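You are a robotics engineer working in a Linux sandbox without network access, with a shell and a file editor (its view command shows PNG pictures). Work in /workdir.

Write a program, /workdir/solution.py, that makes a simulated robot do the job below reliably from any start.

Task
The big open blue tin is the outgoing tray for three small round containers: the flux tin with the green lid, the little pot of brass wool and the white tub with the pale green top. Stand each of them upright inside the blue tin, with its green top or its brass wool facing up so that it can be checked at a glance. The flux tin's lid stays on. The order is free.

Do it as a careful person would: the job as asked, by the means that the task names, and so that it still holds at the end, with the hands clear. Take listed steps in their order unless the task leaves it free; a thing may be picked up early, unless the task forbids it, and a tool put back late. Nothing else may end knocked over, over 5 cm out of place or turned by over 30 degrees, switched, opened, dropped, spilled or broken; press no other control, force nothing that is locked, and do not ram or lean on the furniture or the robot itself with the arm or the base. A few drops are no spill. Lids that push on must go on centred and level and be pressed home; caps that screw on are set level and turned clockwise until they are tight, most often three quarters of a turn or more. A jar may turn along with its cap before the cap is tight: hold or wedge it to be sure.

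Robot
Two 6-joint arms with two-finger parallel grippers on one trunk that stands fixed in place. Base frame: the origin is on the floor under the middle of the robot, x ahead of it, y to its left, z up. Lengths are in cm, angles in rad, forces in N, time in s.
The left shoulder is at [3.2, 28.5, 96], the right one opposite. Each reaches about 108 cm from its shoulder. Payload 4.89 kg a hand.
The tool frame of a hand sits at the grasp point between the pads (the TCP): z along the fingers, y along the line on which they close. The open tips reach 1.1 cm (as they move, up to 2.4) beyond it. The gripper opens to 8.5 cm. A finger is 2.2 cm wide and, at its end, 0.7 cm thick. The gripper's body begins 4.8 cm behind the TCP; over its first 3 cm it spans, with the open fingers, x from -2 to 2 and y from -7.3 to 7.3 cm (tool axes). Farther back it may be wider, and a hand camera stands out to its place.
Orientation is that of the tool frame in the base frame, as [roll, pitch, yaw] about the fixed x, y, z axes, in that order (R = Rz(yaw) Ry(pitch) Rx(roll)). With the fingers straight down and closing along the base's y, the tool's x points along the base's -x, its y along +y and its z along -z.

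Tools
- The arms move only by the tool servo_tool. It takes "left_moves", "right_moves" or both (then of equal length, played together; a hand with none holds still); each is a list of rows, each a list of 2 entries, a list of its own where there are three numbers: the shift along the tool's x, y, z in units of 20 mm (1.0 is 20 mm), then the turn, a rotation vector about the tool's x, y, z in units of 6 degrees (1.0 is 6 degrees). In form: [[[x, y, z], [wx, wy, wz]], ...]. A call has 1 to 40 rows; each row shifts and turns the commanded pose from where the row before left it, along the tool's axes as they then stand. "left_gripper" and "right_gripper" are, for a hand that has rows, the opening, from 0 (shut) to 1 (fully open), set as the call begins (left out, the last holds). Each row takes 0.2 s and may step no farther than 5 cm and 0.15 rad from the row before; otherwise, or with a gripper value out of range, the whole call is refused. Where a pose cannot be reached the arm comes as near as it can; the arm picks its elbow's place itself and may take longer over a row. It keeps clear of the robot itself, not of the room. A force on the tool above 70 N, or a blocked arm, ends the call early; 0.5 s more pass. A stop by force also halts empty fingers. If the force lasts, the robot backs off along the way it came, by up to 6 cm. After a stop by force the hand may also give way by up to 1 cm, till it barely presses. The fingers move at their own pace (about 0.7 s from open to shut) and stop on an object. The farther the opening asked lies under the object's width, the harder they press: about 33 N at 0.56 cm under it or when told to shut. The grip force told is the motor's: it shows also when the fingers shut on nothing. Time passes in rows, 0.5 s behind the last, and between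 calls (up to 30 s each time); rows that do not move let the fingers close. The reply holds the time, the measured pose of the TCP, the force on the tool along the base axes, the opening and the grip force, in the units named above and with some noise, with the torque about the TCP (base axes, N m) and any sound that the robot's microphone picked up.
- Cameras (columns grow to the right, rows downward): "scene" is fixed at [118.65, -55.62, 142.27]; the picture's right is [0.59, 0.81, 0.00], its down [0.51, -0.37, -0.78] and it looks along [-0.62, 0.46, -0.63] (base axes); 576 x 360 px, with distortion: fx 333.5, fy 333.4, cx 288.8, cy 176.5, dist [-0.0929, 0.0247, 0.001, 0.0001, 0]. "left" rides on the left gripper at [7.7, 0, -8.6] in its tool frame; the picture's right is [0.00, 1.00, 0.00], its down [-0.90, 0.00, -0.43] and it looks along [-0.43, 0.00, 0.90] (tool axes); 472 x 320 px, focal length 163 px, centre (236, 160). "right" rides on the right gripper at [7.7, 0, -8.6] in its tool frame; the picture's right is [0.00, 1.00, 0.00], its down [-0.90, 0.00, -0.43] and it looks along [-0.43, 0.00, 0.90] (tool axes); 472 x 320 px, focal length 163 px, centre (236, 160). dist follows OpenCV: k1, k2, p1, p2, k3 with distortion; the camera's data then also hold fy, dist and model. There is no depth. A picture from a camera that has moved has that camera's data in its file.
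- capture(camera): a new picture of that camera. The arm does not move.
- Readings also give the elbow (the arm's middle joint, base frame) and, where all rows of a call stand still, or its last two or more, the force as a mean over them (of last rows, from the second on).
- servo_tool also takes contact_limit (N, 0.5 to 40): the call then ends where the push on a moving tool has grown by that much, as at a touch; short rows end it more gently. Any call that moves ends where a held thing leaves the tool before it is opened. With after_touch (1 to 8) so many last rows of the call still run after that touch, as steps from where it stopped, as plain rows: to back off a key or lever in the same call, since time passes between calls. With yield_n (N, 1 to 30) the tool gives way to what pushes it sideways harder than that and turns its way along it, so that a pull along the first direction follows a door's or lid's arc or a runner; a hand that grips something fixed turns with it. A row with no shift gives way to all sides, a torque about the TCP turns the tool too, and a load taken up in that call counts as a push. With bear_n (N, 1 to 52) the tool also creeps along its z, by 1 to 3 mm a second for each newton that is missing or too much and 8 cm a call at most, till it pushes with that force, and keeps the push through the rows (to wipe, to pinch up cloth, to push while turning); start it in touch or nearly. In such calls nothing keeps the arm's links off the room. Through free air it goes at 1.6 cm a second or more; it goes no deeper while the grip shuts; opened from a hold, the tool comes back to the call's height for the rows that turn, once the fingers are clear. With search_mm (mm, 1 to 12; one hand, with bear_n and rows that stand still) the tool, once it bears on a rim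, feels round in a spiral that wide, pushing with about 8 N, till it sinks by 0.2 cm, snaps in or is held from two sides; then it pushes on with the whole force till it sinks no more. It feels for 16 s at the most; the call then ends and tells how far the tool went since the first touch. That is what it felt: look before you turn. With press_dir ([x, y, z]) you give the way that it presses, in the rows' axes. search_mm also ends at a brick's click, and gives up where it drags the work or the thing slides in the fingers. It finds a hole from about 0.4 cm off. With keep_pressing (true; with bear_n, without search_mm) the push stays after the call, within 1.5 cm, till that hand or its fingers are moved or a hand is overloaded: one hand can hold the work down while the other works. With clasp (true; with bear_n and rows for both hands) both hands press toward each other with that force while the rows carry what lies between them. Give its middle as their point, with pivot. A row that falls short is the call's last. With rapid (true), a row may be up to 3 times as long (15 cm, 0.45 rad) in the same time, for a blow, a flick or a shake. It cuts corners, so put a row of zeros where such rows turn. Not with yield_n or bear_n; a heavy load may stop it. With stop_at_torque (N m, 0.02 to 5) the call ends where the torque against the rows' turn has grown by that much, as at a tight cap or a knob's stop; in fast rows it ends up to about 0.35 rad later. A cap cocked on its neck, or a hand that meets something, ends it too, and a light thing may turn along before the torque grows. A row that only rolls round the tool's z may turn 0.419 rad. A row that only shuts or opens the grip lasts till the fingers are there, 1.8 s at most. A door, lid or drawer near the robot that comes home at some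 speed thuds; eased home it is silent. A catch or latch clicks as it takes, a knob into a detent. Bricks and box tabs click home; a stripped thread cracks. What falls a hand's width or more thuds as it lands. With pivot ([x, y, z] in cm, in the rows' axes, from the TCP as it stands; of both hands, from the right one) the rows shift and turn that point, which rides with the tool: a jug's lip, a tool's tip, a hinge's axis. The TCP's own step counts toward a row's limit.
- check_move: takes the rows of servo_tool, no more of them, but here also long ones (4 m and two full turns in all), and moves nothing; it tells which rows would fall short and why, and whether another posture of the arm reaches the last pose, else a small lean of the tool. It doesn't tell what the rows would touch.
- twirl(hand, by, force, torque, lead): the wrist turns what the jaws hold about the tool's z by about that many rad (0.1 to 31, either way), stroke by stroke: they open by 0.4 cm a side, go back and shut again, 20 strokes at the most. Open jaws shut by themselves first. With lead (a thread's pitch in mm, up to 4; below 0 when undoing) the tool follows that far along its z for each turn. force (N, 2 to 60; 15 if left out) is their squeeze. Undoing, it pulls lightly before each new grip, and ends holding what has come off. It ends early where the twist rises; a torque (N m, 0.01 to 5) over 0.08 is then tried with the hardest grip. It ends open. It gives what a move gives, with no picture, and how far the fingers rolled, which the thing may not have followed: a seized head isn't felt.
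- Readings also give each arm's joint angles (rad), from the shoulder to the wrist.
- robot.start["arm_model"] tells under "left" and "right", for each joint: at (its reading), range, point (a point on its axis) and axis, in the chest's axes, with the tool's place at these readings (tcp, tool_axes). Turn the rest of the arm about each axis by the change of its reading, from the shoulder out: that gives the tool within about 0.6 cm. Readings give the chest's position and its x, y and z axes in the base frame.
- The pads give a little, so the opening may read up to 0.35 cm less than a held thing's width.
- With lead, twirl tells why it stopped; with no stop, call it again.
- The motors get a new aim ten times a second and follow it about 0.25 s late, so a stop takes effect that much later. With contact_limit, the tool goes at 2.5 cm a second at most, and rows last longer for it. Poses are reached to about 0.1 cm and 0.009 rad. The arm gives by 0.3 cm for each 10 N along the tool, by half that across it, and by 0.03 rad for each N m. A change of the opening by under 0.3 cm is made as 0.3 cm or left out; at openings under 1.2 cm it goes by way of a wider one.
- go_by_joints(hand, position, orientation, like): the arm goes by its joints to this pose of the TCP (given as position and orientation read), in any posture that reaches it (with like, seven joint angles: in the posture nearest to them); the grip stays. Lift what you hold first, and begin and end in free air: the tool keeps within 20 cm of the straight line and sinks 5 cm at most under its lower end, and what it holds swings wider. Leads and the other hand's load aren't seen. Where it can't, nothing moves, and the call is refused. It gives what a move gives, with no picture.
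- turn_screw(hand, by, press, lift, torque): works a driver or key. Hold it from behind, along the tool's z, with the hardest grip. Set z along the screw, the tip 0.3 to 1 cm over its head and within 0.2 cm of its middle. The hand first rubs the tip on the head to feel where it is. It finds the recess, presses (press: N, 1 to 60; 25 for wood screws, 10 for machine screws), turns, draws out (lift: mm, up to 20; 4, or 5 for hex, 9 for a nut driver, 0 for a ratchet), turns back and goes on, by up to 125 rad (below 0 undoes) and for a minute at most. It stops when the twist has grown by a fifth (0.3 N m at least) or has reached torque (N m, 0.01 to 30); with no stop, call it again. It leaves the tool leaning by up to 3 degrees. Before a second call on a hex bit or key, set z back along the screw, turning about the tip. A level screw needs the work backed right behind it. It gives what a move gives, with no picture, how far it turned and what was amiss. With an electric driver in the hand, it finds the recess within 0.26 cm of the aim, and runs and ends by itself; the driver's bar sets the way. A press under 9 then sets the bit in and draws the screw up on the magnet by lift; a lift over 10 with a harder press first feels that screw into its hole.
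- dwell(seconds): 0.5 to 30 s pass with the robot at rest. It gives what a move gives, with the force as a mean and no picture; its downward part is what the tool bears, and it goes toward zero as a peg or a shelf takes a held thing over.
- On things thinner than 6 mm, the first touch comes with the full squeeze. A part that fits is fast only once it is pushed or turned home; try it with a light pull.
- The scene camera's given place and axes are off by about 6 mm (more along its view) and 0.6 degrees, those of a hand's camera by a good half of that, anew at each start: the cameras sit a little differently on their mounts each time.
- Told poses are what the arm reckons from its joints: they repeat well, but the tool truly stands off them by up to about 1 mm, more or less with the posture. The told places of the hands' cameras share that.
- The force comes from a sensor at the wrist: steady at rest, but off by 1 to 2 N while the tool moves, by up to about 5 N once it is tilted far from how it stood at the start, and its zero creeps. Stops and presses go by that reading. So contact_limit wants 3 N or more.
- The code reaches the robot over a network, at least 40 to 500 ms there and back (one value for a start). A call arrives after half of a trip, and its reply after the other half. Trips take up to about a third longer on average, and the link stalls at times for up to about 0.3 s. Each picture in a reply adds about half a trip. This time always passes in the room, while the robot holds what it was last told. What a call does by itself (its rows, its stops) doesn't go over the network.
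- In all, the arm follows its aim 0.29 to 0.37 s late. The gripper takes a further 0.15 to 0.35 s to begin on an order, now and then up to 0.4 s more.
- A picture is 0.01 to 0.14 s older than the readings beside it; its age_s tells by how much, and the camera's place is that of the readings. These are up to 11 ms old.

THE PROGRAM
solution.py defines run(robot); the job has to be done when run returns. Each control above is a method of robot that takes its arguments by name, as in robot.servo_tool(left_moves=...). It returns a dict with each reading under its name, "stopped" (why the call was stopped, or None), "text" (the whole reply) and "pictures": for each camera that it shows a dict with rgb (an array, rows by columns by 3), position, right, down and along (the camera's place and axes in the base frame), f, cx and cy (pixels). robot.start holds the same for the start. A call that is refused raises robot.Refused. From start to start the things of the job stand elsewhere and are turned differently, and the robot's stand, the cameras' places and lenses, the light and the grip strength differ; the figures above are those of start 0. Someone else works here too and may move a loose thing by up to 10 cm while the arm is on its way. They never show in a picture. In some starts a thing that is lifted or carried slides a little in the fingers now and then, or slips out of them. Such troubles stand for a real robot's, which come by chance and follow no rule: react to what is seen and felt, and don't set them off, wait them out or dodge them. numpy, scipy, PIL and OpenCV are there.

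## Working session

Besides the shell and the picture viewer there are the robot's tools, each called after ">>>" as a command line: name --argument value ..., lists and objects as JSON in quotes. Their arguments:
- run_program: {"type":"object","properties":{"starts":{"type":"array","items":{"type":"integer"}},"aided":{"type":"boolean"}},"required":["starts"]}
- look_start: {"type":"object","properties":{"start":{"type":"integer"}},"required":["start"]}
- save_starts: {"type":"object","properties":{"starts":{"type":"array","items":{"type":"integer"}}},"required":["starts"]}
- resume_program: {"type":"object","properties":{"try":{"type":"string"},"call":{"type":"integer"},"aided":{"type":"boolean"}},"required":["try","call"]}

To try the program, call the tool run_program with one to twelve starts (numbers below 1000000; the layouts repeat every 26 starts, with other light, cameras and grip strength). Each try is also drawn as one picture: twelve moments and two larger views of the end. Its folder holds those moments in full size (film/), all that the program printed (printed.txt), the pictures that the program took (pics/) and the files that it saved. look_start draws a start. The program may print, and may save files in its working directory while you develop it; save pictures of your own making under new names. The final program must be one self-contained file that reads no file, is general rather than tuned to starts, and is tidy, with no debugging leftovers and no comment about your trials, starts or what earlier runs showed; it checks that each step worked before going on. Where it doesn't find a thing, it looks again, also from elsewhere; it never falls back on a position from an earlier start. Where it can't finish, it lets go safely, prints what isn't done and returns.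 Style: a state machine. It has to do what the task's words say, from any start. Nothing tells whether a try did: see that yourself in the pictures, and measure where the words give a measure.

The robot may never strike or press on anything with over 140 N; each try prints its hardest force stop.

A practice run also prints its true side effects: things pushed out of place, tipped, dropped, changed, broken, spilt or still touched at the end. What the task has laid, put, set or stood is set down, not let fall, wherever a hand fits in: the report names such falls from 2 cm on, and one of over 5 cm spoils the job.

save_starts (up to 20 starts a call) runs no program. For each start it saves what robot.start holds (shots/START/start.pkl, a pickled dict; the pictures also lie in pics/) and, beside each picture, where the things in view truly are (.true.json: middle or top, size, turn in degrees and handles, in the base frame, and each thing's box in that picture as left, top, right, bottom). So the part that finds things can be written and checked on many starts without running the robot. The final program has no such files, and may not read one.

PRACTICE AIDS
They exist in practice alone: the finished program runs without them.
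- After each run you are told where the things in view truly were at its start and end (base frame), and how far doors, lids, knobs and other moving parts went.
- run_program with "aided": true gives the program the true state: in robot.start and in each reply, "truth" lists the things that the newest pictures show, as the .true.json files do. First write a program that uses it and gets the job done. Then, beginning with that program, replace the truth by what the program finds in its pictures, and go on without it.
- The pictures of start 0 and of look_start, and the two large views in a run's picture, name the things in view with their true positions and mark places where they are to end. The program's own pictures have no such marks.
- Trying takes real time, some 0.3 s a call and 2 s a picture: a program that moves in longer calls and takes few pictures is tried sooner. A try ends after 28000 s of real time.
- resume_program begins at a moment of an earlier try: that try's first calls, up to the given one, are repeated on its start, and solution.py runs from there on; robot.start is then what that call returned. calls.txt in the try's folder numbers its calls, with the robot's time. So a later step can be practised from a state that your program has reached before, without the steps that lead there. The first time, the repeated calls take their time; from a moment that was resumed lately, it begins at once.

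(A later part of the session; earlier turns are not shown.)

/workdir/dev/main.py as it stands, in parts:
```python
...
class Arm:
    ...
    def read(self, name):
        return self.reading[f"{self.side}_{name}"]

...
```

```bash
cd /workdir && sed -n 471,1000p solution.py
```

```text
             + 0.2 * np.minimum(gap, 2.0) - 0.05 * arm.twist_to(seat) - 0.1 * abs(skew)
             - sum(distance(seat.xyz, bad) < 3.0 for bad in barred))
    return seat.pick(np.argmax(np.where(able, merit, -np.inf))) if able.any() else None


def quarter_turns(thing, xy, heading):
    """The poses that take and put down a container in each of two quarter turns: onto its edge, and off it."""
    def on_edge(pose, sign):
        offset = pose.xyz - lifted(xy, BENCH + thing.height / 2)
        centre = Pose(lifted(xy, BENCH + thing.radius), heading, pose.lean + sign * np.pi / 2)
        return centre.shifted(ahead=-sign * offset[2], up=sign * offset @ direction(heading))

    first, last = (holding_pose(thing, xy, heading, lean, BENCH) for lean in TURNING_LEANS)
    return (first, on_edge(first, -1)), (on_edge(last, 1), last)


def plan_turning(arm, thing, places, homes):
    """A spot and a heading with room to turn a container over, or None.

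    The bench is clear between the tray and the homes, where the containers first stood. The camera comes lowest,
    so it is kept on the robot's side.
    """
    others = {other: xy for other, xy in places.items() if other is not thing}
    lines = np.array(homes) - places[TRAY]
    line, share, heading = (grid.ravel() for grid in np.meshgrid(
        range(len(lines)), np.linspace(0.4, 1, 9), HEADINGS))
    spots = places[TRAY] + lines[line] * share[:, None]
    gap = np.min([distance(spots, xy) - thing.radius - other.radius for other, xy in others.items()], 0)
    for lean in np.linspace(*TURNING_LEANS, 4):
        pose = holding_pose(thing, spots, heading, lean, BENCH)
        able = arm.reaches(pose, 1.0) & arm.reaches(pose.at_height(TRAVEL_HEIGHT), 1.0)
        gap = np.minimum(gap, np.where(able, hand_gap(pose, FULL_OPENING, others, False), -np.inf))
    merit = np.minimum(gap, 2.0) - np.cos(heading - np.arctan2(spots[:, 1], spots[:, 0]))
    index = np.argmax(np.where(gap > 0.5, merit - 0.02 * distance(spots, arm.shoulder), -np.inf))
    return (spots[index], heading[index]) if gap[index] > 0.5 else None


# ---------------------------------------------------------------- the state machine

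MOST_TRIES = 30
SQUEEZE = 1.0
MOVED = 1.0
MOST_SAG = 1.4
SWEEP = np.array([(x, y) for y in (-25.0, 0.0, 25.0) for x in (95.0, 70.0, 45.0)])


class State(Enum):
    SURVEY = auto()
    INSPECT = auto()
    CHOOSE = auto()
    SEARCH = auto()
    HOVER = auto()
    DESCEND = auto()
    GRIP = auto()
    LIFT = auto()
    CARRY = auto()
    ALIGN = auto()
    LOWER = auto()
    RELEASE = auto()
    RECOVER = auto()
    PUT_BACK = auto()
    SET_ASIDE = auto()
    TURN_OVER = auto()
    FINISH = auto()
    END = auto()


class Job:
    """Each state is the method of its name: it does one step, checks it, and returns the next state."""

    def __init__(self, robot):
        self.robot = robot
        self.arms = [Arm(robot, "left"), Arm(robot, "right")]
        self.arm = self.arms[1]
        self.places, self.homes = {}, {}
        self.stood, self.fallen, self.upturned = set(), set(), set()
        self.thing = TRAY
        self.grasp = self.seat = self.turns = None
        self.holding = False
        self.tries = Counter()
        self.barred_headings, self.barred_seats = defaultdict(list), []

    def run(self):
        state = State.SURVEY
        while state is not State.END:
            try:
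                state = getattr(self, state.name.lower())()
            except self.robot.Refused as refusal:
                print(f"The robot refused a call: {refusal}")
                state = {State.PUT_BACK: State.END, State.FINISH: State.END}.get(
                    state, State.PUT_BACK if self.holding else State.FINISH)
        for thing in CONTAINERS:
            print(f"{'Done' if thing in self.stood else 'NOT done'}: stand the {thing.name} in the {TRAY.name}.")

    # What is known of the things

    def in_tray(self, xy):
        return TRAY in self.places and distance(xy, self.places[TRAY]) < TRAY_INSIDE

    def floor_at(self, thing, xy):
        """The height of what the thing stands on if it is at xy: the bench, the tray or a container in the tray."""
        if thing is TRAY or not self.in_tray(xy):
            return BENCH
        below = [other for other in self.stood if distance(xy, self.places[other]) < other.radius]
        return TRAY_FLOOR + (below[0].height if below and thing not in self.stood else 0.0)

    def others_in_tray(self):
        return [other for other in CONTAINERS
                if other is not self.thing and other in self.places and self.in_tray(self.places[other])]

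    def sight(self, thing, face, view, near, within):
        return find(view, thing, near, within, self.floor_at(thing, near), face)

    def locate(self, view, thing, near, within=12.0, face=None):
        """Seek the thing in a close view and note its place. Tells whether it was seen."""
        face = face or (Face.UNDERSIDE if thing in self.upturned else Face.TOP_OR_GLARE)
        seen = self.sight(thing, face, view, near, within)
        if seen.score < (UNDERSIDE_SURE if face is Face.UNDERSIDE else thing.sure):
            return False
        if thing in self.places and distance(seen.xy, self.places[thing]) > 2 * MOVED:
            self.barred_headings[thing].clear()
        self.places[thing] = seen.xy
        return True

    def locate_in_tray(self, view, thing, face=None):
        return self.locate(view, thing, self.places[TRAY], TRAY_INSIDE - thing.radius + 0.7, face)

    def guess(self, views, thing):
        """Where distant views suggest that the thing is: a list of one place or none."""
        seen = max((find(view, thing, WORK_CENTRE, WORK_RADIUS) for view in views), key=lambda s: s.score)
        return [seen.xy] if seen.score > 0.7 * thing.sure else []

    def scene(self):
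        return View(self.robot.capture(camera="scene")["pictures"]["scene"])

    # The arms

    def arms_by_distance(self, xy):
        return sorted(self.arms, key=lambda arm: distance(arm.shoulder, xy))

    def use(self, arm):
        """Change to this arm, once the other is out of the way."""
        if arm is not self.arm:
            self.arm.park()
            self.arm = arm

    def views_of(self, xy):
        """Close views of a place, taken with an empty hand: from two sides with one arm, then with the other."""
        for arm in sorted(self.arms, key=lambda arm: distance(arm.shoulder, xy) - 20 * (arm is self.arm)):
            for pose in itertools.islice(viewpoints(arm, xy, BEST_LEAN, LOOK_HEIGHT, arm.pose().xyz), 2):
                self.use(arm)
                if arm.travel(pose):
                    yield arm.look()

    def looks(self, spots):
        """Views of each spot, with the circles to search: round the spot, and on top of what stands in the tray."""
        tops = [(self.places[other], other.radius) for other in self.stood]
        return ((view, *circle) for xy in spots for view in self.views_of(xy) for circle in [(xy, 20.0), *tops])

    def hints(self):
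        """Where the scene camera suggests that the thing is, once the arm is out of its view."""
        self.arm.park()
        return self.guess([self.scene()], self.thing)

    def seek(self, looks, face):
        return any(self.locate(view, self.thing, near, within, face) for view, near, within in looks)

    def turning_spot(self, arm):
        homes = [self.homes.get(thing, xy) for thing, xy in self.places.items() if thing is not TRAY]
        return plan_turning(arm, self.thing, self.places, homes)

    def hold_pose(self):
        return holding_pose(self.thing, self.places[self.thing], self.grasp.heading, self.grasp.lean, self.grasp.floor)

    def grip_is_right(self):
        return abs(self.arm.read("width") - (2 * self.thing.radius - 0.1)) < 0.45

    def move_held(self, goal):
        """Tells whether the hand got to the goal with the container still in it."""
        return self.arm.move(goal) and self.grip_is_right()

    def hand_is_empty(self):
        """Close the fingers a little more, and tell whether they met nothing."""
        probe = 2 * self.thing.radius - 2 * SQUEEZE
        return self.arm.set_opening(probe) < probe + 0.4

    def give_up_grasp(self):
        self.barred_headings[self.thing].append(self.grasp.heading)
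        self.arm.rise()
        return State.CHOOSE

    # The states

    def survey(self):
        """Clear the view, and get a first idea of where everything is."""
        views = [View(picture) for picture in self.robot.start["pictures"].values()]
        for arm in self.arms:
            arm.park()
            views.append(arm.look())
        views.append(self.scene())
        for thing in (TRAY, *CONTAINERS):
            for xy in self.guess(views, thing):
                self.places[thing] = xy
        return State.INSPECT if TRAY in self.places else State.SEARCH

    def inspect(self):
        """Look into the tray: find it exactly, and check that what was stood in it is there, top up."""
        self.thing, views, unchecked = TRAY, [], set(self.stood)
        for view in self.views_of(self.places[TRAY]):
            if self.locate(view, TRAY, self.places[TRAY]):
                views.append(view)
                unchecked = {thing for thing in unchecked if not self.locate_in_tray(view, thing, Face.TOP)}
                if not unchecked:
                    return State.CHOOSE
        if not views:
            return State.SEARCH
        self.stood -= {thing for thing in unchecked if not any(self.locate_in_tray(view, thing) for view in views)}
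        return State.CHOOSE

    def choose(self):
        """Take up the next container that an arm can grasp, first any that lies in the tray without being set down."""
        waiting = [thing for thing in CONTAINERS if thing not in self.stood and self.tries[thing] < MOST_TRIES]
        if not waiting:
            return State.FINISH
        for thing in sorted(waiting, key=lambda thing: thing in self.places and not self.in_tray(self.places[thing])):
            self.thing = thing
            if thing not in self.places:
                return State.SEARCH
            xy = self.places[thing]
            for arm in self.arms_by_distance(xy):
                self.grasp = plan_grasp(arm, thing, self.places, self.floor_at(thing, xy), self.barred_headings[thing])
                if self.grasp and (thing not in self.upturned or self.turning_spot(arm)):
                    self.tries[thing] += 1
                    return State.HOVER
        self.barred_headings[self.thing].clear()
        self.tries[self.thing] += MOST_TRIES // 4
        return State.SEARCH

    def search(self):
        """Look for a thing that is not where it was expected: near by, for its underside if it fell, then all over."""
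        thing = self.thing
        self.tries[thing] += 1
        self.upturned.discard(thing)
        spots = [self.places[known] for known in dict.fromkeys((thing, TRAY)) if known in self.places]
        near, again = itertools.tee(self.looks(spots))
        if not (self.seek(near, Face.TOP) or self.seek(self.looks(self.hints()), Face.TOP_OR_GLARE)):
            face = Face.UNDERSIDE if thing in self.fallen else Face.TOP_OR_GLARE
            if self.seek(sorted(again, key=lambda look: -self.sight(thing, face, *look).score), face):
                self.upturned |= self.fallen & {thing}
            elif not self.seek(self.looks(SWEEP), Face.TOP):
                print(f"The {thing.name} is nowhere to be seen standing flat.")
                self.tries[thing] += MOST_TRIES // 2
        if thing is not TRAY:
            return State.CHOOSE
        if self.tries[TRAY] >= MOST_TRIES:
            return State.FINISH
        return State.INSPECT if TRAY in self.places else State.SEARCH

    def hover(self):
        """Go above the container, and check its place and those of its neighbours against the plan."""
        self.use(self.grasp.arm)
        if not self.arm.travel(self.hold_pose().shifted(ahead=-self.grasp.slide).at_height(TRAVEL_HEIGHT)):
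            return self.give_up_grasp()
        self.arm.set_opening(self.grasp.opening)
        planned, view = dict(self.places), self.arm.look()
        if not self.locate(view, self.thing, planned[self.thing]):
            self.give_up_grasp()
            return State.SEARCH
        for other in planned.keys() - {TRAY, self.thing}:
            same_side_of_wall = self.in_tray(planned[other]) == self.in_tray(planned[self.thing])
            if same_side_of_wall and distance(planned[other], planned[self.thing]) < 20:
                self.locate(view, other, planned[other], 6.0)
        changed = any(distance(xy, self.places[thing]) > MOVED for thing, xy in planned.items())
        return State.CHOOSE if changed else State.DESCEND

    def descend(self):
        """Come down beside the container in two stages, and correct the aim after each."""
        for up in (4.0, 0.0):
            free = self.arm.feel(self.hold_pose().shifted(ahead=-self.grasp.slide, up=up))
            planned = self.places[self.thing]
            seen = self.locate(self.arm.look(), self.thing, planned)
            if not free or not seen:
                return self.give_up_grasp()
            if distance(planned, self.places[self.thing]) > MOVED:
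                self.arm.rise()
                return State.CHOOSE
        return State.GRIP

    def grip(self):
        """Put the fingers round the container and close them; check the width, and that it sits between the pads."""
        hold, planned = self.hold_pose(), self.places[self.thing]
        if self.arm.feel(hold.shifted(ahead=-self.grasp.slide)) and self.arm.feel(hold):
            self.arm.set_opening(2 * self.thing.radius - SQUEEZE)
            seen = self.locate(self.arm.look(), self.thing, planned, 3.0)
            if self.grip_is_right() and seen and distance(planned, self.places[self.thing]) < MOVED:
                self.holding = True
                self.homes.setdefault(self.thing, planned)
                return State.LIFT
            self.arm.set_opening(self.grasp.opening)
        return self.give_up_grasp()

    def lift(self):
        """Lift the container straight up, clear of everything on the bench, and check that it came along."""
        if not (self.arm.rise() and self.grip_is_right()):
            return State.RECOVER
        if self.thing in self.upturned:
            return State.SET_ASIDE
        return State.ALIGN if self.in_tray(self.places[self.thing]) else State.CARRY

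    def carry(self):
        """Bring the container up to the tray, and see where the tray and its contents are now."""
        expected, inside = self.places[TRAY], self.others_in_tray()
        lookout = next(viewpoints(self.arm, expected, self.grasp.lean, TRAVEL_HEIGHT + 2, self.arm.pose().xyz), None)
        for up in (0.0, 4.0) if lookout else ():
            if not self.move_held(lookout.shifted(up=up)):
                return State.RECOVER
            view = self.arm.look()
            if self.locate(view, TRAY, expected):
                for other in inside:
                    self.places[other] = self.places[other] + self.places[TRAY] - expected
                    self.locate_in_tray(view, other)
                return State.ALIGN
        return State.PUT_BACK

    def align(self):
        """Pick a seat, turn the hand to suit it, and cross the rim; with no seat, the rest must be set anew."""
        contents = {thing: self.places[thing] for thing in (TRAY, *self.others_in_tray())}
        to_come = {other: self.arms_by_distance(xy)[0] for other, xy in self.places.items()
                   if other is not self.thing and other not in contents}
        self.seat = plan_seat(self.arm, self.thing, self.grasp.lean, contents, to_come, self.barred_seats)
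        if self.seat is None:
            self.stood.clear()
            return State.PUT_BACK
        turned = self.seat._replace(xyz=self.arm.pose().xyz)
        way = filter(self.arm.reaches, (turned, self.seat.at_height(TRAVEL_HEIGHT)))
        return State.LOWER if all(self.move_held(pose) for pose in way) else State.RECOVER

    def set_down(self, pose):
        """Lower the held container until it touches. Tells whether it then stands on the floor of that pose.

        An early touch means that it has slid in the fingers or that something is in the way: a look tells which.
        """
        if self.arm.feel(pose.shifted(up=1.2)):
            self.arm.move(pose.shifted(up=-0.8), 0.1, contact_limit=4)
        if not (self.arm.reading["stopped"] and self.grip_is_right()):
            return False
        early = self.arm.pose().xyz[2] - pose.xyz[2]
        return early < MOST_SAG or (early < self.thing.height
                                    and self.locate(self.arm.look(), self.thing, pose.xyz[:2], 3.0))

    def lower(self):
        """Set the container on its seat, or note that something is in the way there."""
        if self.set_down(self.seat):
            return State.RELEASE
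        if self.grip_is_right():
            self.barred_seats.append(self.seat.xyz)
            self.tries[self.thing] += MOST_TRIES // 4
        return State.RECOVER

    def let_go(self):
        """Open the fingers just clear of the container, and draw the hand straight up."""
        self.arm.set_opening(loose_opening(self.thing))
        self.holding = False
        self.places[self.thing] = self.arm.pose().xyz[:2]
        self.arm.rise()
        self.arm.set_opening(FULL_OPENING)

    def release(self):
        self.let_go()
        self.stood.add(self.thing)
        self.barred_seats.clear()
        return State.INSPECT

    def recover(self):
        """A move with the container went wrong: feel whether the fingers still have it."""
        if not self.hand_is_empty():
            return State.PUT_BACK
        print(f"The {self.thing.name} slipped out of the fingers.")
        self.fallen.add(self.thing)
        self.let_go()
        return State.SEARCH

    def put_back(self):
        """Set the container down where it was taken from."""
        pose = self.hold_pose()
        if not self.arm.travel(pose.at_height(TRAVEL_HEIGHT)) and self.hand_is_empty():
            return State.RECOVER
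        self.set_down(pose)
        self.let_go()
        self.barred_headings[self.thing].append(self.grasp.heading)
        return State.INSPECT

    def set_aside(self):
        """Set the upturned container down where the hand has room to turn it over."""
        turning = self.turning_spot(self.arm)
        if turning is None:
            return State.PUT_BACK
        pose = holding_pose(self.thing, *turning, self.grasp.lean, BENCH)
        if not (self.move_held(pose.at_height(TRAVEL_HEIGHT)) and self.set_down(pose)):
            return State.RECOVER
        self.turns = quarter_turns(self.thing, *turning)
        return State.TURN_OVER

    def quarter_turn(self, take, put):
        """Tilt the open hand round the container, grip it, lift it, tilt back and set it down. Tells if that worked."""
        self.arm.set_opening(loose_opening(self.thing))
        if not self.arm.move(take, contact_limit=10):
            return False
        self.arm.set_opening(2 * self.thing.radius - SQUEEZE)
        height = BENCH + self.thing.radius + 3.5
        if self.grip_is_right() and all(self.arm.move(pose.at_height(height), 1.0, contact_limit=10)
                                        for pose in (take, put)) and self.set_down(put):
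            return True
        self.arm.feel(self.arm.pose().at_height(take.xyz[2]))
        return False

    def turn_over(self):
        """Turn the container onto its edge, and from there onto its base."""
        if all(self.quarter_turn(*turn) for turn in self.turns):
            self.fallen.discard(self.thing)
        self.let_go()
        return State.SEARCH

    def finish(self):
        self.arm.park()
        return State.END


def run(robot):
    Job(robot).run()
```

```bash
cd /workdir && sed -i '1s/.*/"""Stand the pot of brass wool, the white tub and the flux tin upright in the blue tin./' dev/main.py && cp dev/main.py solution.py && awk 'length>120' solution.py | wc -l && python3 -m pyflakes solution.py; head -5 solution.py; python3 -c "import ast;ast.parse(open('/workdir/solution.py').read())"; ls runs | tail -5
```

```text
0
"""Stand the pot of brass wool, the white tub and the flux tin upright in the blue tin.

Lengths are in cm, angles in rad and places in the robot's base frame.
The file has four parts: the things, seeing, moving and planning, and the state machine.
"""
018_start15
018_start16
018_start17
018_start18
018_start19
python3.13: No module named pyflakes
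```

>>> run_program --starts '[108,109,110,111,112,113,114,115,116,117,118,119]'

```text
start 108: the program ran to its end; ended at 178 s after 91 calls; force stops 0; side effects: none; picture: runs/019_start108/film.png
truly, at the start (base frame, cm): flux tin middle [93.3, -19.8, 76.9], turned -45.0 degrees; spares tin middle [71.1, -15.2, 80.2], turned 40.0 degrees; brass wool tip cleaner middle [57.5, 12.4, 77.2], turned -135.0 degrees; tub of degreasing paste middle [100.6, -34.2, 77.2], turned 54.0 degrees; brass wool middle [57.5, 12.4, 78.1], slid to -0.0 (shut 0.0, open 1.1); six volt battery middle [54.4, 32.5, 81.3], turned -48.0 degrees; black meter lead middle [66.6, 21.8, 76.3]; six volt battery middle [59.0, 36.5, 81.3], turned -44.0 degrees; voltmeter dial middle [76.8, 20.2, 79.3], turned to 0.0 degrees (shut 0.0, open 90.0); blue voltmeter middle [77.8, 21.2, 77.4], turned -45.0 degrees; six volt battery middle [63.5, 40.4, 81.3], turned -40.0 degrees; black meter clip middle [75.3, 29.3, 76.6], turned -45.0 degrees; red meter lead middle [77.7, 7.5, 76.3]; red meter probe middle [83.0, 15.8, 76.6], turned -135.0 degrees; bulb cap middle [88.7, 38.5, 84.9], turned -45.0 degrees; bulb cap middle [93.3, 34.0, 84.9], turned -45.0 degrees
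truly, at the end (base frame, cm): flux tin middle [75.3, -11.9, 77.3], turned -106.0 degrees; spares tin middle [71.1, -15.2, 80.2], turned 40.0 degrees; brass wool tip cleaner middle [73.1, -19.7, 77.6], turned -21.0 degrees; tub of degreasing paste middle [67.3, -13.9, 77.6], turned 149.0 degrees; six volt battery middle [54.4, 32.5, 81.3], turned -48.0 degrees; six volt battery middle [59.0, 36.5, 81.3], turned -44.0 degrees; six volt battery middle [63.5, 40.4, 81.3], turned -40.0 degrees
truly, parts that move: brass wool slides from 0 (shut) to 11 (open) mm: -0 at the start, -0 to -0 on the way, -0 at the end; voltmeter dial turns from 0 (shut) to 90 (open) degrees: 0 at the start, 0 to 0 on the way, 0 at the end; new power switch button slides from 0 (shut) to 3 (open) mm: -0 at the start, -0 to -0 on the way, -0 at the end; worn power switch button slides from 0 (shut) to 3 (open) mm: -0 at the start, -0 to -0 on the way, -0 at the end; fan speed slider slides from 0 (shut) to 5 (open) mm: 0 at the start, 0 to 0 on the way, 0 at the end
Done: stand the pot of brass wool in the blue tin.
Done: stand the white tub in the blue tin.
Done: stand the flux tin in the blue tin.

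start 109: the program ran to its end; ended at 172 s after 81 calls; force stops 0; side effects: none; picture: runs/019_start109/film.png
truly, at the start (base frame, cm): flux tin middle [93.3, -12.7, 76.9], turned -45.0 degrees; spares tin middle [73.6, -8.0, 80.2], turned -36.0 degrees; brass wool tip cleaner middle [57.2, 7.7, 77.2], turned 55.0 degrees; tub of degreasing paste middle [92.0, -36.5, 77.2], turned 149.0 degrees; brass wool middle [57.2, 7.7, 78.1], slid to -0.0 (shut 0.0, open 1.1); black meter lead middle [66.6, 28.9, 76.3]; red meter lead middle [77.7, 14.6, 76.3]; voltmeter dial middle [76.8, 27.3, 79.3], turned to 0.0 degrees (shut 0.0, open 90.0); six volt battery middle [54.4, 39.6, 81.3], turned -48.0 degrees; blue voltmeter middle [77.8, 28.3, 77.4], turned -45.0 degrees; red meter probe middle [83.0, 22.9, 76.6], turned -135.0 degrees; six volt battery middle [59.0, 43.6, 81.3], turned -44.0 degrees; black meter clip middle [75.3, 36.4, 76.6], turned -45.0 degrees
truly, at the end (base frame, cm): flux tin middle [69.3, -10.7, 77.3], turned 80.0 degrees; spares tin middle [73.6, -8.0, 80.2], turned -36.0 degrees; brass wool tip cleaner middle [77.3, -11.6, 77.6], turned 169.0 degrees; tub of degreasing paste middle [73.2, -3.8, 77.6], turned 143.0 degrees; six volt battery middle [54.4, 39.6, 81.3], turned -48.0 degrees; six volt battery middle [59.0, 43.6, 81.3], turned -44.0 degrees; six volt battery middle [63.5, 47.5, 81.3], turned -40.0 degrees; black meter lead middle [66.6, 28.9, 76.3]
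truly, parts that move: brass wool slides from 0 (shut) to 11 (open) mm: -0 at the start, -0 to -0 on the way, -0 at the end; voltmeter dial turns from 0 (shut) to 90 (open) degrees: 0 at the start, 0 to 0 on the way, 0 at the end; new power switch button slides from 0 (shut) to 3 (open) mm: -0 at the start, -0 to -0 on the way, -0 at the end
Done: stand the pot of brass wool in the blue tin.
Done: stand the white tub in the blue tin.
Done: stand the flux tin in the blue tin.

start 110: the program ran to its end; ended at 186 s after 92 calls; force stops 0; side effects: none; picture: runs/019_start110/film.png
truly, at the start (base frame, cm): spares tin middle [68.2, -6.8, 80.2], turned -135.0 degrees; brass wool tip cleaner middle [50.7, 20.7, 77.2], turned 153.0 degrees; tub of degreasing paste middle [81.4, -23.8, 77.2], turned 96.0 degrees; brass wool middle [50.7, 20.7, 78.1], slid to -0.0 (shut 0.0, open 1.1); black meter lead middle [59.5, 28.9, 76.3]; voltmeter dial middle [69.7, 27.3, 79.3], turned to 0.0 degrees (shut 0.0, open 90.0); six volt battery middle [47.4, 39.6, 81.3], turned -48.0 degrees; red meter lead middle [70.7, 14.6, 76.3]; blue voltmeter middle [70.7, 28.3, 77.4], turned -45.0 degrees; six volt battery middle [51.9, 43.6, 81.3], turned -44.0 degrees; red meter probe middle [75.9, 22.9, 76.6], turned -135.0 degrees; black meter clip middle [68.2, 36.4, 76.6], turned -45.0 degrees; six volt battery middle [56.4, 47.5, 81.3], turned -40.0 degrees; bulb cap middle [81.7, 45.6, 84.9], turned -45.0 degrees; bulb cap middle [86.2, 41.1, 84.9], turned -45.0 degrees; flux tin lid middle [86.3, -12.7, 77.6], turned -45.0 degrees
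truly, at the end (base frame, cm): flux tin middle [62.9, -7.3, 77.3], turned 25.0 degrees; spares tin middle [68.2, -6.8, 80.2], turned -135.0 degrees; brass wool tip cleaner middle [70.2, -11.4, 77.6], turned -93.0 degrees; tub of degreasing paste middle [69.2, -2.9, 77.6], turned 34.0 degrees; six volt battery middle [47.4, 39.6, 81.3], turned -48.0 degrees; six volt battery middle [51.9, 43.6, 81.3], turned -44.0 degrees; six volt battery middle [56.4, 47.5, 81.3], turned -40.0 degrees; black meter lead middle [59.5, 28.9, 76.3]; black meter clip middle [68.2, 36.4, 76.6], turned -45.0 degrees; screw dish middle [70.0, 55.9, 78.1], turned -45.0 degrees; voltmeter dial middle [69.7, 27.3, 79.3], turned to 0.0 degrees (shut 0.0, open 90.0); blue voltmeter middle [70.7, 28.3, 77.4], turned -45.0 degrees
truly, parts that move: brass wool slides from 0 (shut) to 11 (open) mm: -0 at the start, -0 to -0 on the way, -0 at the end; voltmeter dial turns from 0 (shut) to 90 (open) degrees: 0 at the start, 0 to 0 on the way, 0 at the end; new power switch button slides from 0 (shut) to 3 (open) mm: -0 at the start, -0 to -0 on the way, -0 at the end; worn power switch button slides from 0 (shut) to 3 (open) mm: -0 at the start, -0 to -0 on the way, -0 at the end
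Done: stand the pot of brass wool in the blue tin.
Done: stand the white tub in the blue tin.
Done: stand the flux tin in the blue tin.

start 111: the program ran to its end; ended at 176 s after 81 calls; force stops 0; side effects: none; picture: runs/019_start111/film.png
truly, at the start (base frame, cm): flux tin middle [96.9, -9.2, 76.9], turned -45.0 degrees; spares tin middle [75.6, 4.6, 80.2], turned -132.0 degrees; brass wool tip cleaner middle [58.5, 28.9, 77.2], turned -106.0 degrees; tub of degreasing paste middle [106.8, -22.7, 77.2], turned 51.0 degrees; brass wool middle [58.5, 28.9, 78.1], slid to -0.0 (shut 0.0, open 1.1); six volt battery middle [58.0, 43.1, 81.3], turned -48.0 degrees; six volt battery middle [62.5, 47.1, 81.3], turned -44.0 degrees; black meter lead middle [70.1, 32.4, 76.3]; six volt battery middle [67.0, 51.1, 81.3], turned -40.0 degrees; voltmeter dial middle [80.3, 30.8, 79.3], turned to 0.0 degrees (shut 0.0, open 90.0); blue voltmeter middle [81.3, 31.8, 77.4], turned -45.0 degrees; black meter clip middle [78.8, 39.9, 76.6], turned -45.0 degrees; red meter lead middle [81.3, 18.1, 76.3]; red meter probe middle [86.5, 26.4, 76.6], turned -135.0 degrees
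truly, at the end (base frame, cm): spares tin middle [75.6, 4.6, 80.2], turned -132.0 degrees; brass wool tip cleaner middle [78.2, 0.3, 77.6], turned 14.0 degrees; tub of degreasing paste middle [71.7, 7.3, 77.6], turned -174.0 degrees; six volt battery middle [58.0, 43.1, 81.3], turned -48.0 degrees; six volt battery middle [62.5, 47.1, 81.3], turned -44.0 degrees; six volt battery middle [67.0, 51.1, 81.3], turned -40.0 degrees; black meter lead middle [70.1, 32.4, 76.3]
truly, parts that move: brass wool slides from 0 (shut) to 11 (open) mm: -0 at the start, -0 to -0 on the way, -0 at the end; voltmeter dial turns from 0 (shut) to 90 (open) degrees: 0 at the start, 0 to 0 on the way, 0 at the end; new power switch button slides from 0 (shut) to 3 (open) mm: -0 at the start, -0 to -0 on the way, -0 at the end; worn power switch button slides from 0 (shut) to 3 (open) mm: -0 at the start, -0 to -0 on the way, -0 at the end
Done: stand the pot of brass wool in the blue tin.
Done: stand the white tub in the blue tin.
Done: stand the flux tin in the blue tin.

start 112: the program ran to its end; ended at 159 s after 81 calls; force stops 0; side effects: none; picture: runs/019_start112/film.png
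truly, at the start (base frame, cm): flux tin middle [93.3, -12.7, 76.9], turned -45.0 degrees; spares tin middle [73.5, -3.1, 80.2], turned 33.0 degrees; brass wool tip cleaner middle [52.9, 8.5, 77.2], turned 126.0 degrees; tub of degreasing paste middle [93.3, -33.7, 77.2], turned 24.0 degrees; brass wool middle [52.9, 8.5, 78.1], slid to -0.0 (shut 0.0, open 1.1); black meter lead middle [66.6, 28.9, 76.3]; red meter lead middle [77.7, 14.6, 76.3]; voltmeter dial middle [76.8, 27.3, 79.3], turned to 0.0 degrees (shut 0.0, open 90.0); six volt battery middle [54.4, 39.6, 81.3], turned -48.0 degrees; blue voltmeter middle [77.8, 28.3, 77.4], turned -45.0 degrees; red meter probe middle [83.0, 22.9, 76.6], turned -135.0 degrees; six volt battery middle [59.0, 43.6, 81.3], turned -44.0 degrees; black meter clip middle [75.3, 36.4, 76.6], turned -45.0 degrees
truly, at the end (base frame, cm): spares tin middle [73.5, -3.1, 80.2], turned 33.0 degrees; brass wool tip cleaner middle [77.5, -6.1, 77.6], turned -109.0 degrees; tub of degreasing paste middle [72.4, 0.9, 77.6], turned 34.0 degrees; six volt battery middle [54.4, 39.6, 81.3], turned -48.0 degrees; six volt battery middle [59.0, 43.6, 81.3], turned -44.0 degrees; six volt battery middle [63.5, 47.5, 81.3], turned -40.0 degrees; black meter lead middle [66.6, 28.9, 76.3]
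truly, parts that move: brass wool slides from 0 (shut) to 11 (open) mm: -0 at the start, -0 to -0 on the way, -0 at the end; voltmeter dial turns from 0 (shut) to 90 (open) degrees: 0 at the start, 0 to 0 on the way, 0 at the end; worn power switch button slides from 0 (shut) to 3 (open) mm: -0 at the start, -0 to -0 on the way, -0 at the end; new power switch button slides from 0 (shut) to 3 (open) mm: -0 at the start, -0 to -0 on the way, -0 at the end
Done: stand the pot of brass wool in the blue tin.
Done: stand the white tub in the blue tin.
Done: stand the flux tin in the blue tin.

start 113: the program ran to its end; ended at 197 s after 97 calls; force stops 0; side effects: none; picture: runs/019_start113/film.png
truly, at the start (base frame, cm): flux tin middle [89.8, -16.3, 76.9], turned -45.0 degrees; spares tin middle [68.9, -12.4, 80.2], turned -41.0 degrees; brass wool tip cleaner middle [59.9, 10.5, 77.2], turned -83.0 degrees; tub of degreasing paste middle [95.7, -40.4, 77.2], turned -35.0 degrees; brass wool middle [59.9, 10.5, 78.1], slid to -0.0 (shut 0.0, open 1.1); black meter lead middle [63.0, 25.3, 76.3]; red meter lead middle [74.2, 11.1, 76.3]; voltmeter dial middle [73.3, 23.8, 79.3], turned to 0.0 degrees (shut 0.0, open 90.0); six volt battery middle [50.9, 36.1, 81.3], turned -48.0 degrees; blue voltmeter middle [74.2, 24.7, 77.4], turned -45.0 degrees; red meter probe middle [79.4, 19.3, 76.6], turned -135.0 degrees; six volt battery middle [55.4, 40.0, 81.3], turned -44.0 degrees; black meter clip middle [71.7, 32.8, 76.6], turned -45.0 degrees; flux tin lid middle [89.8, -16.3, 77.6], turned -45.0 degrees; six volt battery middle [60.0, 44.0, 81.3], turned -40.0 degrees
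truly, at the end (base frame, cm): flux tin middle [63.3, -13.3, 77.3], turned -140.0 degrees; spares tin middle [68.9, -12.4, 80.2], turned -42.0 degrees; brass wool tip cleaner middle [70.0, -16.9, 77.6], turned -52.0 degrees; tub of degreasing paste middle [70.2, -8.6, 77.6], turned -55.0 degrees; six volt battery middle [50.9, 36.1, 81.3], turned -48.0 degrees; six volt battery middle [55.4, 40.0, 81.3], turned -44.0 degrees; six volt battery middle [60.0, 44.0, 81.3], turned -40.0 degrees; black meter lead middle [63.0, 25.3, 76.3]; black meter clip middle [71.7, 32.8, 76.6], turned -45.0 degrees; screw dish middle [73.5, 52.3, 78.1], turned -45.0 degrees
truly, parts that move: brass wool slides from 0 (shut) to 11 (open) mm: -0 at the start, -0 to -0 on the way, -0 at the end; voltmeter dial turns from 0 (shut) to 90 (open) degrees: 0 at the start, 0 to 0 on the way, 0 at the end; new power switch button slides from 0 (shut) to 3 (open) mm: -0 at the start, -0 to -0 on the way, -0 at the end; torch slider slides from 0 (shut) to 7 (open) mm: 0 at the start, 0 to 0 on the way, 0 at the end; soldering iron switch turns from -12 (shut) to 12 (open) degrees: -12 at the start, -12 to -12 on the way, -12 at the end; power strip switch turns from -12 (shut) to 12 (open) degrees: 12 at the start, 12 to 12 on the way, 12 at the end; worn power switch button slides from 0 (shut) to 3 (open) mm: -0 at the start, -0 to -0 on the way, -0 at the end
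Done: stand the pot of brass wool in the blue tin.
Done: stand the white tub in the blue tin.
Done: stand the flux tin in the blue tin.

start 114: the program ran to its end; ended at 240 s after 134 calls; force stops 0; side effects: none; picture: runs/019_start114/film.png
truly, at the start (base frame, cm): flux tin middle [86.3, -12.7, 76.9], turned -45.0 degrees; spares tin middle [60.5, -2.2, 80.2], turned 132.0 degrees; brass wool tip cleaner middle [35.2, 12.6, 77.2], turned 80.0 degrees; tub of degreasing paste middle [83.7, -27.7, 77.2], turned -131.0 degrees; red meter lead middle [70.7, 14.6, 76.3]; voltmeter dial middle [69.7, 27.3, 79.3], turned to 0.0 degrees (shut 0.0, open 90.0); black meter lead middle [59.5, 28.9, 76.3]; blue voltmeter middle [70.7, 28.3, 77.4], turned -45.0 degrees; red meter probe middle [75.9, 22.9, 76.6], turned -135.0 degrees; brass wool middle [35.2, 12.6, 78.1], slid to -0.0 (shut 0.0, open 1.1); six volt battery middle [47.4, 39.6, 81.3], turned -48.0 degrees; black meter clip middle [68.2, 36.4, 76.6], turned -45.0 degrees; six volt battery middle [51.9, 43.6, 81.3], turned -44.0 degrees
truly, at the end (base frame, cm): spares tin middle [60.5, -2.2, 80.2], turned 132.0 degrees; brass wool tip cleaner middle [63.9, -5.6, 77.6], turned -110.0 degrees; tub of degreasing paste middle [59.8, 2.0, 77.6], turned -161.0 degrees; six volt battery middle [47.4, 39.6, 81.3], turned -48.0 degrees; six volt battery middle [51.9, 43.6, 81.3], turned -44.0 degrees; six volt battery middle [56.4, 47.5, 81.3], turned -40.0 degrees; black meter lead middle [59.5, 28.9, 76.3]; black meter clip middle [68.2, 36.4, 76.6], turned -45.0 degrees; screw dish middle [70.0, 55.9, 78.1], turned -45.0 degrees; voltmeter dial middle [69.7, 27.3, 79.3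], turned to 0.0 degrees (shut 0.0, open 90.0); blue voltmeter middle [70.7, 28.3, 77.4], turned -45.0 degrees
truly, parts that move: voltmeter dial turns from 0 (shut) to 90 (open) degrees: 0 at the start, 0 to 0 on the way, 0 at the end; brass wool slides from 0 (shut) to 11 (open) mm: -0 at the start, -0 to -0 on the way, -0 at the end; new power switch button slides from 0 (shut) to 3 (open) mm: -0 at the start, -0 to -0 on the way, -0 at the end
The pot of brass wool slipped out of the fingers.
The pot of brass wool slipped out of the fingers.
Done: stand the pot of brass wool in the blue tin.
Done: stand the white tub in the blue tin.
Done: stand the flux tin in the blue tin.

start 115: the program ran to its end; ended at 264 s after 152 calls; force stops 0; side effects: none; picture: runs/019_start115/film.png
truly, at the start (base frame, cm): flux tin middle [100.4, -12.7, 76.9], turned -45.0 degrees; spares tin middle [71.0, -0.7, 80.2], turned -134.0 degrees; brass wool tip cleaner middle [61.1, 13.7, 77.2], turned -146.0 degrees; tub of degreasing paste middle [110.2, -34.6, 77.2], turned 39.0 degrees; brass wool middle [61.1, 13.7, 78.1], slid to -0.0 (shut 0.0, open 1.1); six volt battery middle [61.5, 39.6, 81.3], turned -48.0 degrees; six volt battery middle [66.0, 43.6, 81.3], turned -44.0 degrees; black meter lead middle [73.6, 28.9, 76.3]; six volt battery middle [70.6, 47.5, 81.3], turned -40.0 degrees; voltmeter dial middle [83.9, 27.3, 79.3], turned to 0.0 degrees (shut 0.0, open 90.0)
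truly, at the end (base frame, cm): spares tin middle [71.0, -0.7, 80.2], turned -134.0 degrees; brass wool tip cleaner middle [73.1, -5.3, 77.6], turned -95.0 degrees; tub of degreasing paste middle [72.0, 3.3, 77.6], turned 102.0 degrees; six volt battery middle [61.5, 39.6, 81.3], turned -48.0 degrees; six volt battery middle [66.0, 43.6, 81.3], turned -44.0 degrees; six volt battery middle [70.6, 47.5, 81.3], turned -40.0 degrees
truly, parts that move: brass wool slides from 0 (shut) to 11 (open) mm: -0 at the start, -0 to -0 on the way, -0 at the end; voltmeter dial turns from 0 (shut) to 90 (open) degrees: 0 at the start, 0 to 0 on the way, 0 at the end; new power switch button slides from 0 (shut) to 3 (open) mm: -0 at the start, -0 to -0 on the way, -0 at the end; torch slider slides from 0 (shut) to 7 (open) mm: 0 at the start, 0 to 0 on the way, 0 at the end; soldering iron switch turns from -12 (shut) to 12 (open) degrees: -12 at the start, -12 to -12 on the way, -12 at the end; power strip switch turns from -12 (shut) to 12 (open) degrees: 12 at the start, 12 to 12 on the way, 12 at the end
The pot of brass wool slipped out of the fingers.
The pot of brass wool slipped out of the fingers.
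The pot of brass wool slipped out of the fingers.
The flux tin slipped out of the fingers.
Done: stand the pot of brass wool in the blue tin.
Done: stand the white tub in the blue tin.
Done: stand the flux tin in the blue tin.

start 116: the program ran to its end; ended at 193 s after 87 calls; force stops 0; side effects: none; picture: runs/019_start116/film.png
truly, at the start (base frame, cm): flux tin middle [89.8, -16.2, 76.9], turned -45.0 degrees; spares tin middle [65.6, -8.7, 80.2], turned -121.0 degrees; brass wool tip cleaner middle [40.7, 7.5, 77.2], turned 121.0 degrees; tub of degreasing paste middle [100.4, -37.9, 77.2], turned 9.0 degrees; brass wool middle [40.7, 7.5, 78.1], slid to -0.0 (shut 0.0, open 1.1); black meter lead middle [63.0, 25.3, 76.3]; red meter lead middle [74.2, 11.1, 76.3]; voltmeter dial middle [73.2, 23.8, 79.3], turned to 0.0 degrees (shut 0.0, open 90.0); six volt battery middle [50.9, 36.1, 81.3], turned -48.0 degrees; blue voltmeter middle [74.2, 24.8, 77.4], turned -45.0 degrees; red meter probe middle [79.4, 19.4, 76.6], turned -135.0 degrees; six volt battery middle [55.4, 40.0, 81.3], turned -44.0 degrees; black meter clip middle [71.7, 32.9, 76.6], turned -45.0 degrees; six volt battery middle [59.9, 44.0, 81.3], turned -40.0 degrees
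truly, at the end (base frame, cm): spares tin middle [65.6, -8.7, 80.2], turned -121.0 degrees; brass wool tip cleaner middle [69.2, -12.2, 77.6], turned -105.0 degrees; tub of degreasing paste middle [65.9, -4.9, 77.6], turned 38.0 degrees; six volt battery middle [50.9, 36.1, 81.3], turned -48.0 degrees; six volt battery middle [55.4, 40.0, 81.3], turned -44.0 degrees; six volt battery middle [59.9, 44.0, 81.3], turned -40.0 degrees; black meter lead middle [63.0, 25.3, 76.3]; black meter clip middle [71.7, 32.9, 76.6], turned -45.0 degrees; screw dish middle [73.5, 52.4, 78.1], turned -45.0 degrees
truly, parts that move: brass wool slides from 0 (shut) to 11 (open) mm: -0 at the start, -0 to -0 on the way, -0 at the end; voltmeter dial turns from 0 (shut) to 90 (open) degrees: 0 at the start, 0 to 0 on the way, 0 at the end; power strip switch turns from -12 (shut) to 12 (open) degrees: 12 at the start, 12 to 12 on the way, 12 at the end; worn power switch button slides from 0 (shut) to 3 (open) mm: -0 at the start, -0 to -0 on the way, -0 at the end; soldering iron switch turns from -12 (shut) to 12 (open) degrees: -12 at the start, -12 to -12 on the way, -12 at the end; new power switch button slides from 0 (shut) to 3 (open) mm: -0 at the start, -0 to -0 on the way, -0 at the end
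Done: stand the pot of brass wool in the blue tin.
Done: stand the white tub in the blue tin.
Done: stand the flux tin in the blue tin.

start 117: the program ran to its end; ended at 183 s after 78 calls; force stops 0; side effects: none; picture: runs/019_start117/film.png
truly, at the start (base frame, cm): flux tin middle [89.8, -16.2, 76.9], turned -45.0 degrees; spares tin middle [70.1, -6.8, 80.2], turned -31.0 degrees; brass wool tip cleaner middle [53.2, 8.8, 77.2], turned -1.0 degrees; tub of degreasing paste middle [80.4, -29.7, 77.2], turned -25.0 degrees; brass wool middle [53.2, 8.8, 78.1], slid to -0.0 (shut 0.0, open 1.1); black meter lead middle [63.0, 25.3, 76.3]; voltmeter dial middle [73.2, 23.8, 79.3], turned to 0.0 degrees (shut 0.0, open 90.0); six volt battery middle [50.9, 36.1, 81.3], turned -48.0 degrees; red meter lead middle [74.2, 11.1, 76.3]; blue voltmeter middle [74.2, 24.8, 77.4], turned -45.0 degrees; six volt battery middle [55.4, 40.0, 81.3], turned -44.0 degrees; red meter probe middle [79.4, 19.4, 76.6], turned -135.0 degrees; black meter clip middle [71.7, 32.9, 76.6], turned -45.0 degrees; six volt battery middle [59.9, 44.0, 81.3], turned -40.0 degrees; flux tin lid middle [89.8, -16.2, 77.6], turned -45.0 degrees; bulb cap middle [85.2, 42.1, 84.9], turned -45.0 degrees
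truly, at the end (base frame, cm): spares tin middle [70.1, -6.8, 80.2], turned -31.0 degrees; brass wool tip cleaner middle [73.8, -10.5, 77.6], turned 119.0 degrees; tub of degreasing paste middle [69.8, -3.3, 77.6], turned -100.0 degrees; six volt battery middle [50.9, 36.1, 81.3], turned -48.0 degrees; six volt battery middle [55.4, 40.0, 81.3], turned -44.0 degrees; six volt battery middle [59.9, 44.0, 81.3], turned -40.0 degrees; black meter lead middle [63.0, 25.3, 76.3]; black meter clip middle [71.7, 32.9, 76.6], turned -45.0 degrees; screw dish middle [73.5, 52.4, 78.1], turned -45.0 degrees
truly, parts that move: brass wool slides from 0 (shut) to 11 (open) mm: -0 at the start, -0 to -0 on the way, -0 at the end; voltmeter dial turns from 0 (shut) to 90 (open) degrees: 0 at the start, 0 to 0 on the way, 0 at the end; new power switch button slides from 0 (shut) to 3 (open) mm: -0 at the start, -0 to -0 on the way, -0 at the end
Done: stand the pot of brass wool in the blue tin.
Done: stand the white tub in the blue tin.
Done: stand the flux tin in the blue tin.

start 118: the program ran to its end; ended at 189 s after 85 calls; force stops 0; side effects: none; picture: runs/019_start118/film.png
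truly, at the start (base frame, cm): flux tin middle [89.8, -16.2, 76.9], turned -45.0 degrees; spares tin middle [65.8, -4.3, 80.2], turned 158.0 degrees; brass wool tip cleaner middle [46.1, 9.4, 77.2], turned 121.0 degrees; tub of degreasing paste middle [98.5, -30.7, 77.2], turned -167.0 degrees; voltmeter dial middle [73.2, 23.8, 79.3], turned to 0.0 degrees (shut 0.0, open 90.0); blue voltmeter middle [74.2, 24.8, 77.4], turned -45.0 degrees; black meter lead middle [63.0, 25.3, 76.3]; black meter clip middle [71.7, 32.9, 76.6], turned -45.0 degrees; six volt battery middle [55.4, 40.0, 81.3], turned -44.0 degrees; six volt battery middle [50.9, 36.1, 81.3], turned -48.0 degrees; bulb cap middle [85.2, 42.1, 84.9], turned -45.0 degrees; six volt battery middle [59.9, 44.0, 81.3], turned -40.0 degrees; red meter probe middle [79.4, 19.4, 76.6], turned -135.0 degrees; bulb cap middle [89.7, 37.6, 84.9], turned -45.0 degrees; red meter lead middle [74.2, 11.1, 76.3]; unfinished LED bulb middle [85.2, 42.1, 80.9], turned -45.0 degrees
truly, at the end (base frame, cm): spares tin middle [65.8, -4.3, 80.2], turned 158.0 degrees; brass wool tip cleaner middle [69.4, -7.9, 77.6], turned -113.0 degrees; tub of degreasing paste middle [65.6, -0.4, 77.6], turned -148.0 degrees; six volt battery middle [50.9, 36.1, 81.3], turned -48.0 degrees; six volt battery middle [55.4, 40.0, 81.3], turned -44.0 degrees; six volt battery middle [59.9, 44.0, 81.3], turned -40.0 degrees; black meter lead middle [63.0, 25.3, 76.3]; black meter clip middle [71.7, 32.9, 76.6], turned -45.0 degrees
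truly, parts that move: voltmeter dial turns from 0 (shut) to 90 (open) degrees: 0 at the start, 0 to 0 on the way, 0 at the end; brass wool slides from 0 (shut) to 11 (open) mm: -0 at the start, -0 to -0 on the way, -0 at the end; new power switch button slides from 0 (shut) to 3 (open) mm: -0 at the start, -0 to -0 on the way, -0 at the end; worn power switch button slides from 0 (shut) to 3 (open) mm: -0 at the start, -0 to -0 on the way, -0 at the end; fan speed slider slides from 0 (shut) to 5 (open) mm: 0 at the start, 0 to 0 on the way, 0 at the end
Done: stand the pot of brass wool in the blue tin.
Done: stand the white tub in the blue tin.
Done: stand the flux tin in the blue tin.

start 119: the program ran to its end; ended at 206 s after 86 calls; force stops 0; side effects: none; picture: runs/019_start119/film.png
truly, at the start (base frame, cm): flux tin middle [93.3, -5.6, 76.9], turned -45.0 degrees; spares tin middle [72.4, -1.7, 80.2], turned -39.0 degrees; brass wool tip cleaner middle [62.0, 19.2, 77.2], turned 158.0 degrees; tub of degreasing paste middle [103.7, -19.4, 77.2], turned -152.0 degrees; brass wool middle [62.0, 19.2, 78.1], slid to -0.0 (shut 0.0, open 1.1); six volt battery middle [54.4, 46.7, 81.3], turned -48.0 degrees; black meter lead middle [66.5, 35.9, 76.3]; six volt battery middle [59.0, 50.7, 81.3], turned -44.0 degrees; voltmeter dial middle [76.8, 34.4, 79.3], turned to 0.0 degrees (shut 0.0, open 90.0); blue voltmeter middle [77.8, 35.4, 77.4], turned -45.0 degrees; red meter lead middle [77.7, 21.7, 76.3]; six volt battery middle [63.5, 54.6, 81.3], turned -40.0 degrees; black meter clip middle [75.3, 43.5, 76.6], turned -45.0 degrees; red meter probe middle [83.0, 30.0, 76.6], turned -135.0 degrees; bulb cap middle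 [88.7, 52.7, 84.9], turned -45.0 degrees
truly, at the end (base frame, cm): flux tin middle [76.4, 2.0, 77.3], turned -84.0 degrees; spares tin middle [72.4, -1.7, 80.2], turned -39.0 degrees; brass wool tip cleaner middle [74.3, -6.2, 77.6], turned -87.0 degrees; tub of degreasing paste middle [68.7, -0.2, 77.6], turned -6.0 degrees; six volt battery middle [54.4, 46.7, 81.3], turned -48.0 degrees; six volt battery middle [59.0, 50.7, 81.3], turned -44.0 degrees; six volt battery middle [63.5, 54.6, 81.3], turned -40.0 degrees; black meter lead middle [66.5, 35.9, 76.3]
truly, parts that move: brass wool slides from 0 (shut) to 11 (open) mm: -0 at the start, -0 to -0 on the way, -0 at the end; voltmeter dial turns from 0 (shut) to 90 (open) degrees: 0 at the start, 0 to 0 on the way, 0 at the end; new power switch button slides from 0 (shut) to 3 (open) mm: -0 at the start, -0 to -0 on the way, -0 at the end; worn power switch button slides from 0 (shut) to 3 (open) mm: -0 at the start, -0 to -0 on the way, -0 at the end; torch slider slides from 0 (shut) to 7 (open) mm: 0 at the start, 0 to 0 on the way, 0 at the end
Done: stand the pot of brass wool in the blue tin.
Done: stand the white tub in the blue tin.
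Done: stand the flux tin in the blue tin.
```

```bash
cd /workdir && cat dev/ends.py && python3 dev/ends.py 'runs/019_*' && ls runs/019_start115 && tail -5 runs/019_start115/calls.txt | cut -c1-250
```

```text
import sys,glob,json,os,cv2,numpy as np
# montage of the last hand picture of each try
tiles=[]
for d in sorted(glob.glob(sys.argv[1]),key=lambda d:(d.split('_')[0],int(d.split('start')[1]))):
    f=[p for p in sorted(glob.glob(d+'/pics/*.png')) if 'scene' not in p][-1]
    im=cv2.imread(f)[0:190,131:341]; im=cv2.resize(im,None,fx=1.25,fy=1.25,interpolation=cv2.INTER_CUBIC)
    cv2.putText(im,d.split('start')[1],(3,16),0,0.6,(0,255,255),2); tiles.append(im)
n=6
while len(tiles)%n: tiles.append(np.zeros_like(tiles[0]))
cv2.imwrite('v/ends.png',np.vstack([np.hstack(tiles[i:i+n]) for i in range(0,len(tiles),n)]))
calls.txt
film
film.png
pics
printed.txt
solution.py
148 253.8 s servo_tool
149 255.3 s servo_tool
150 259.9 s servo_tool
151 260.0 s capture
152 264.4 s servo_tool
```

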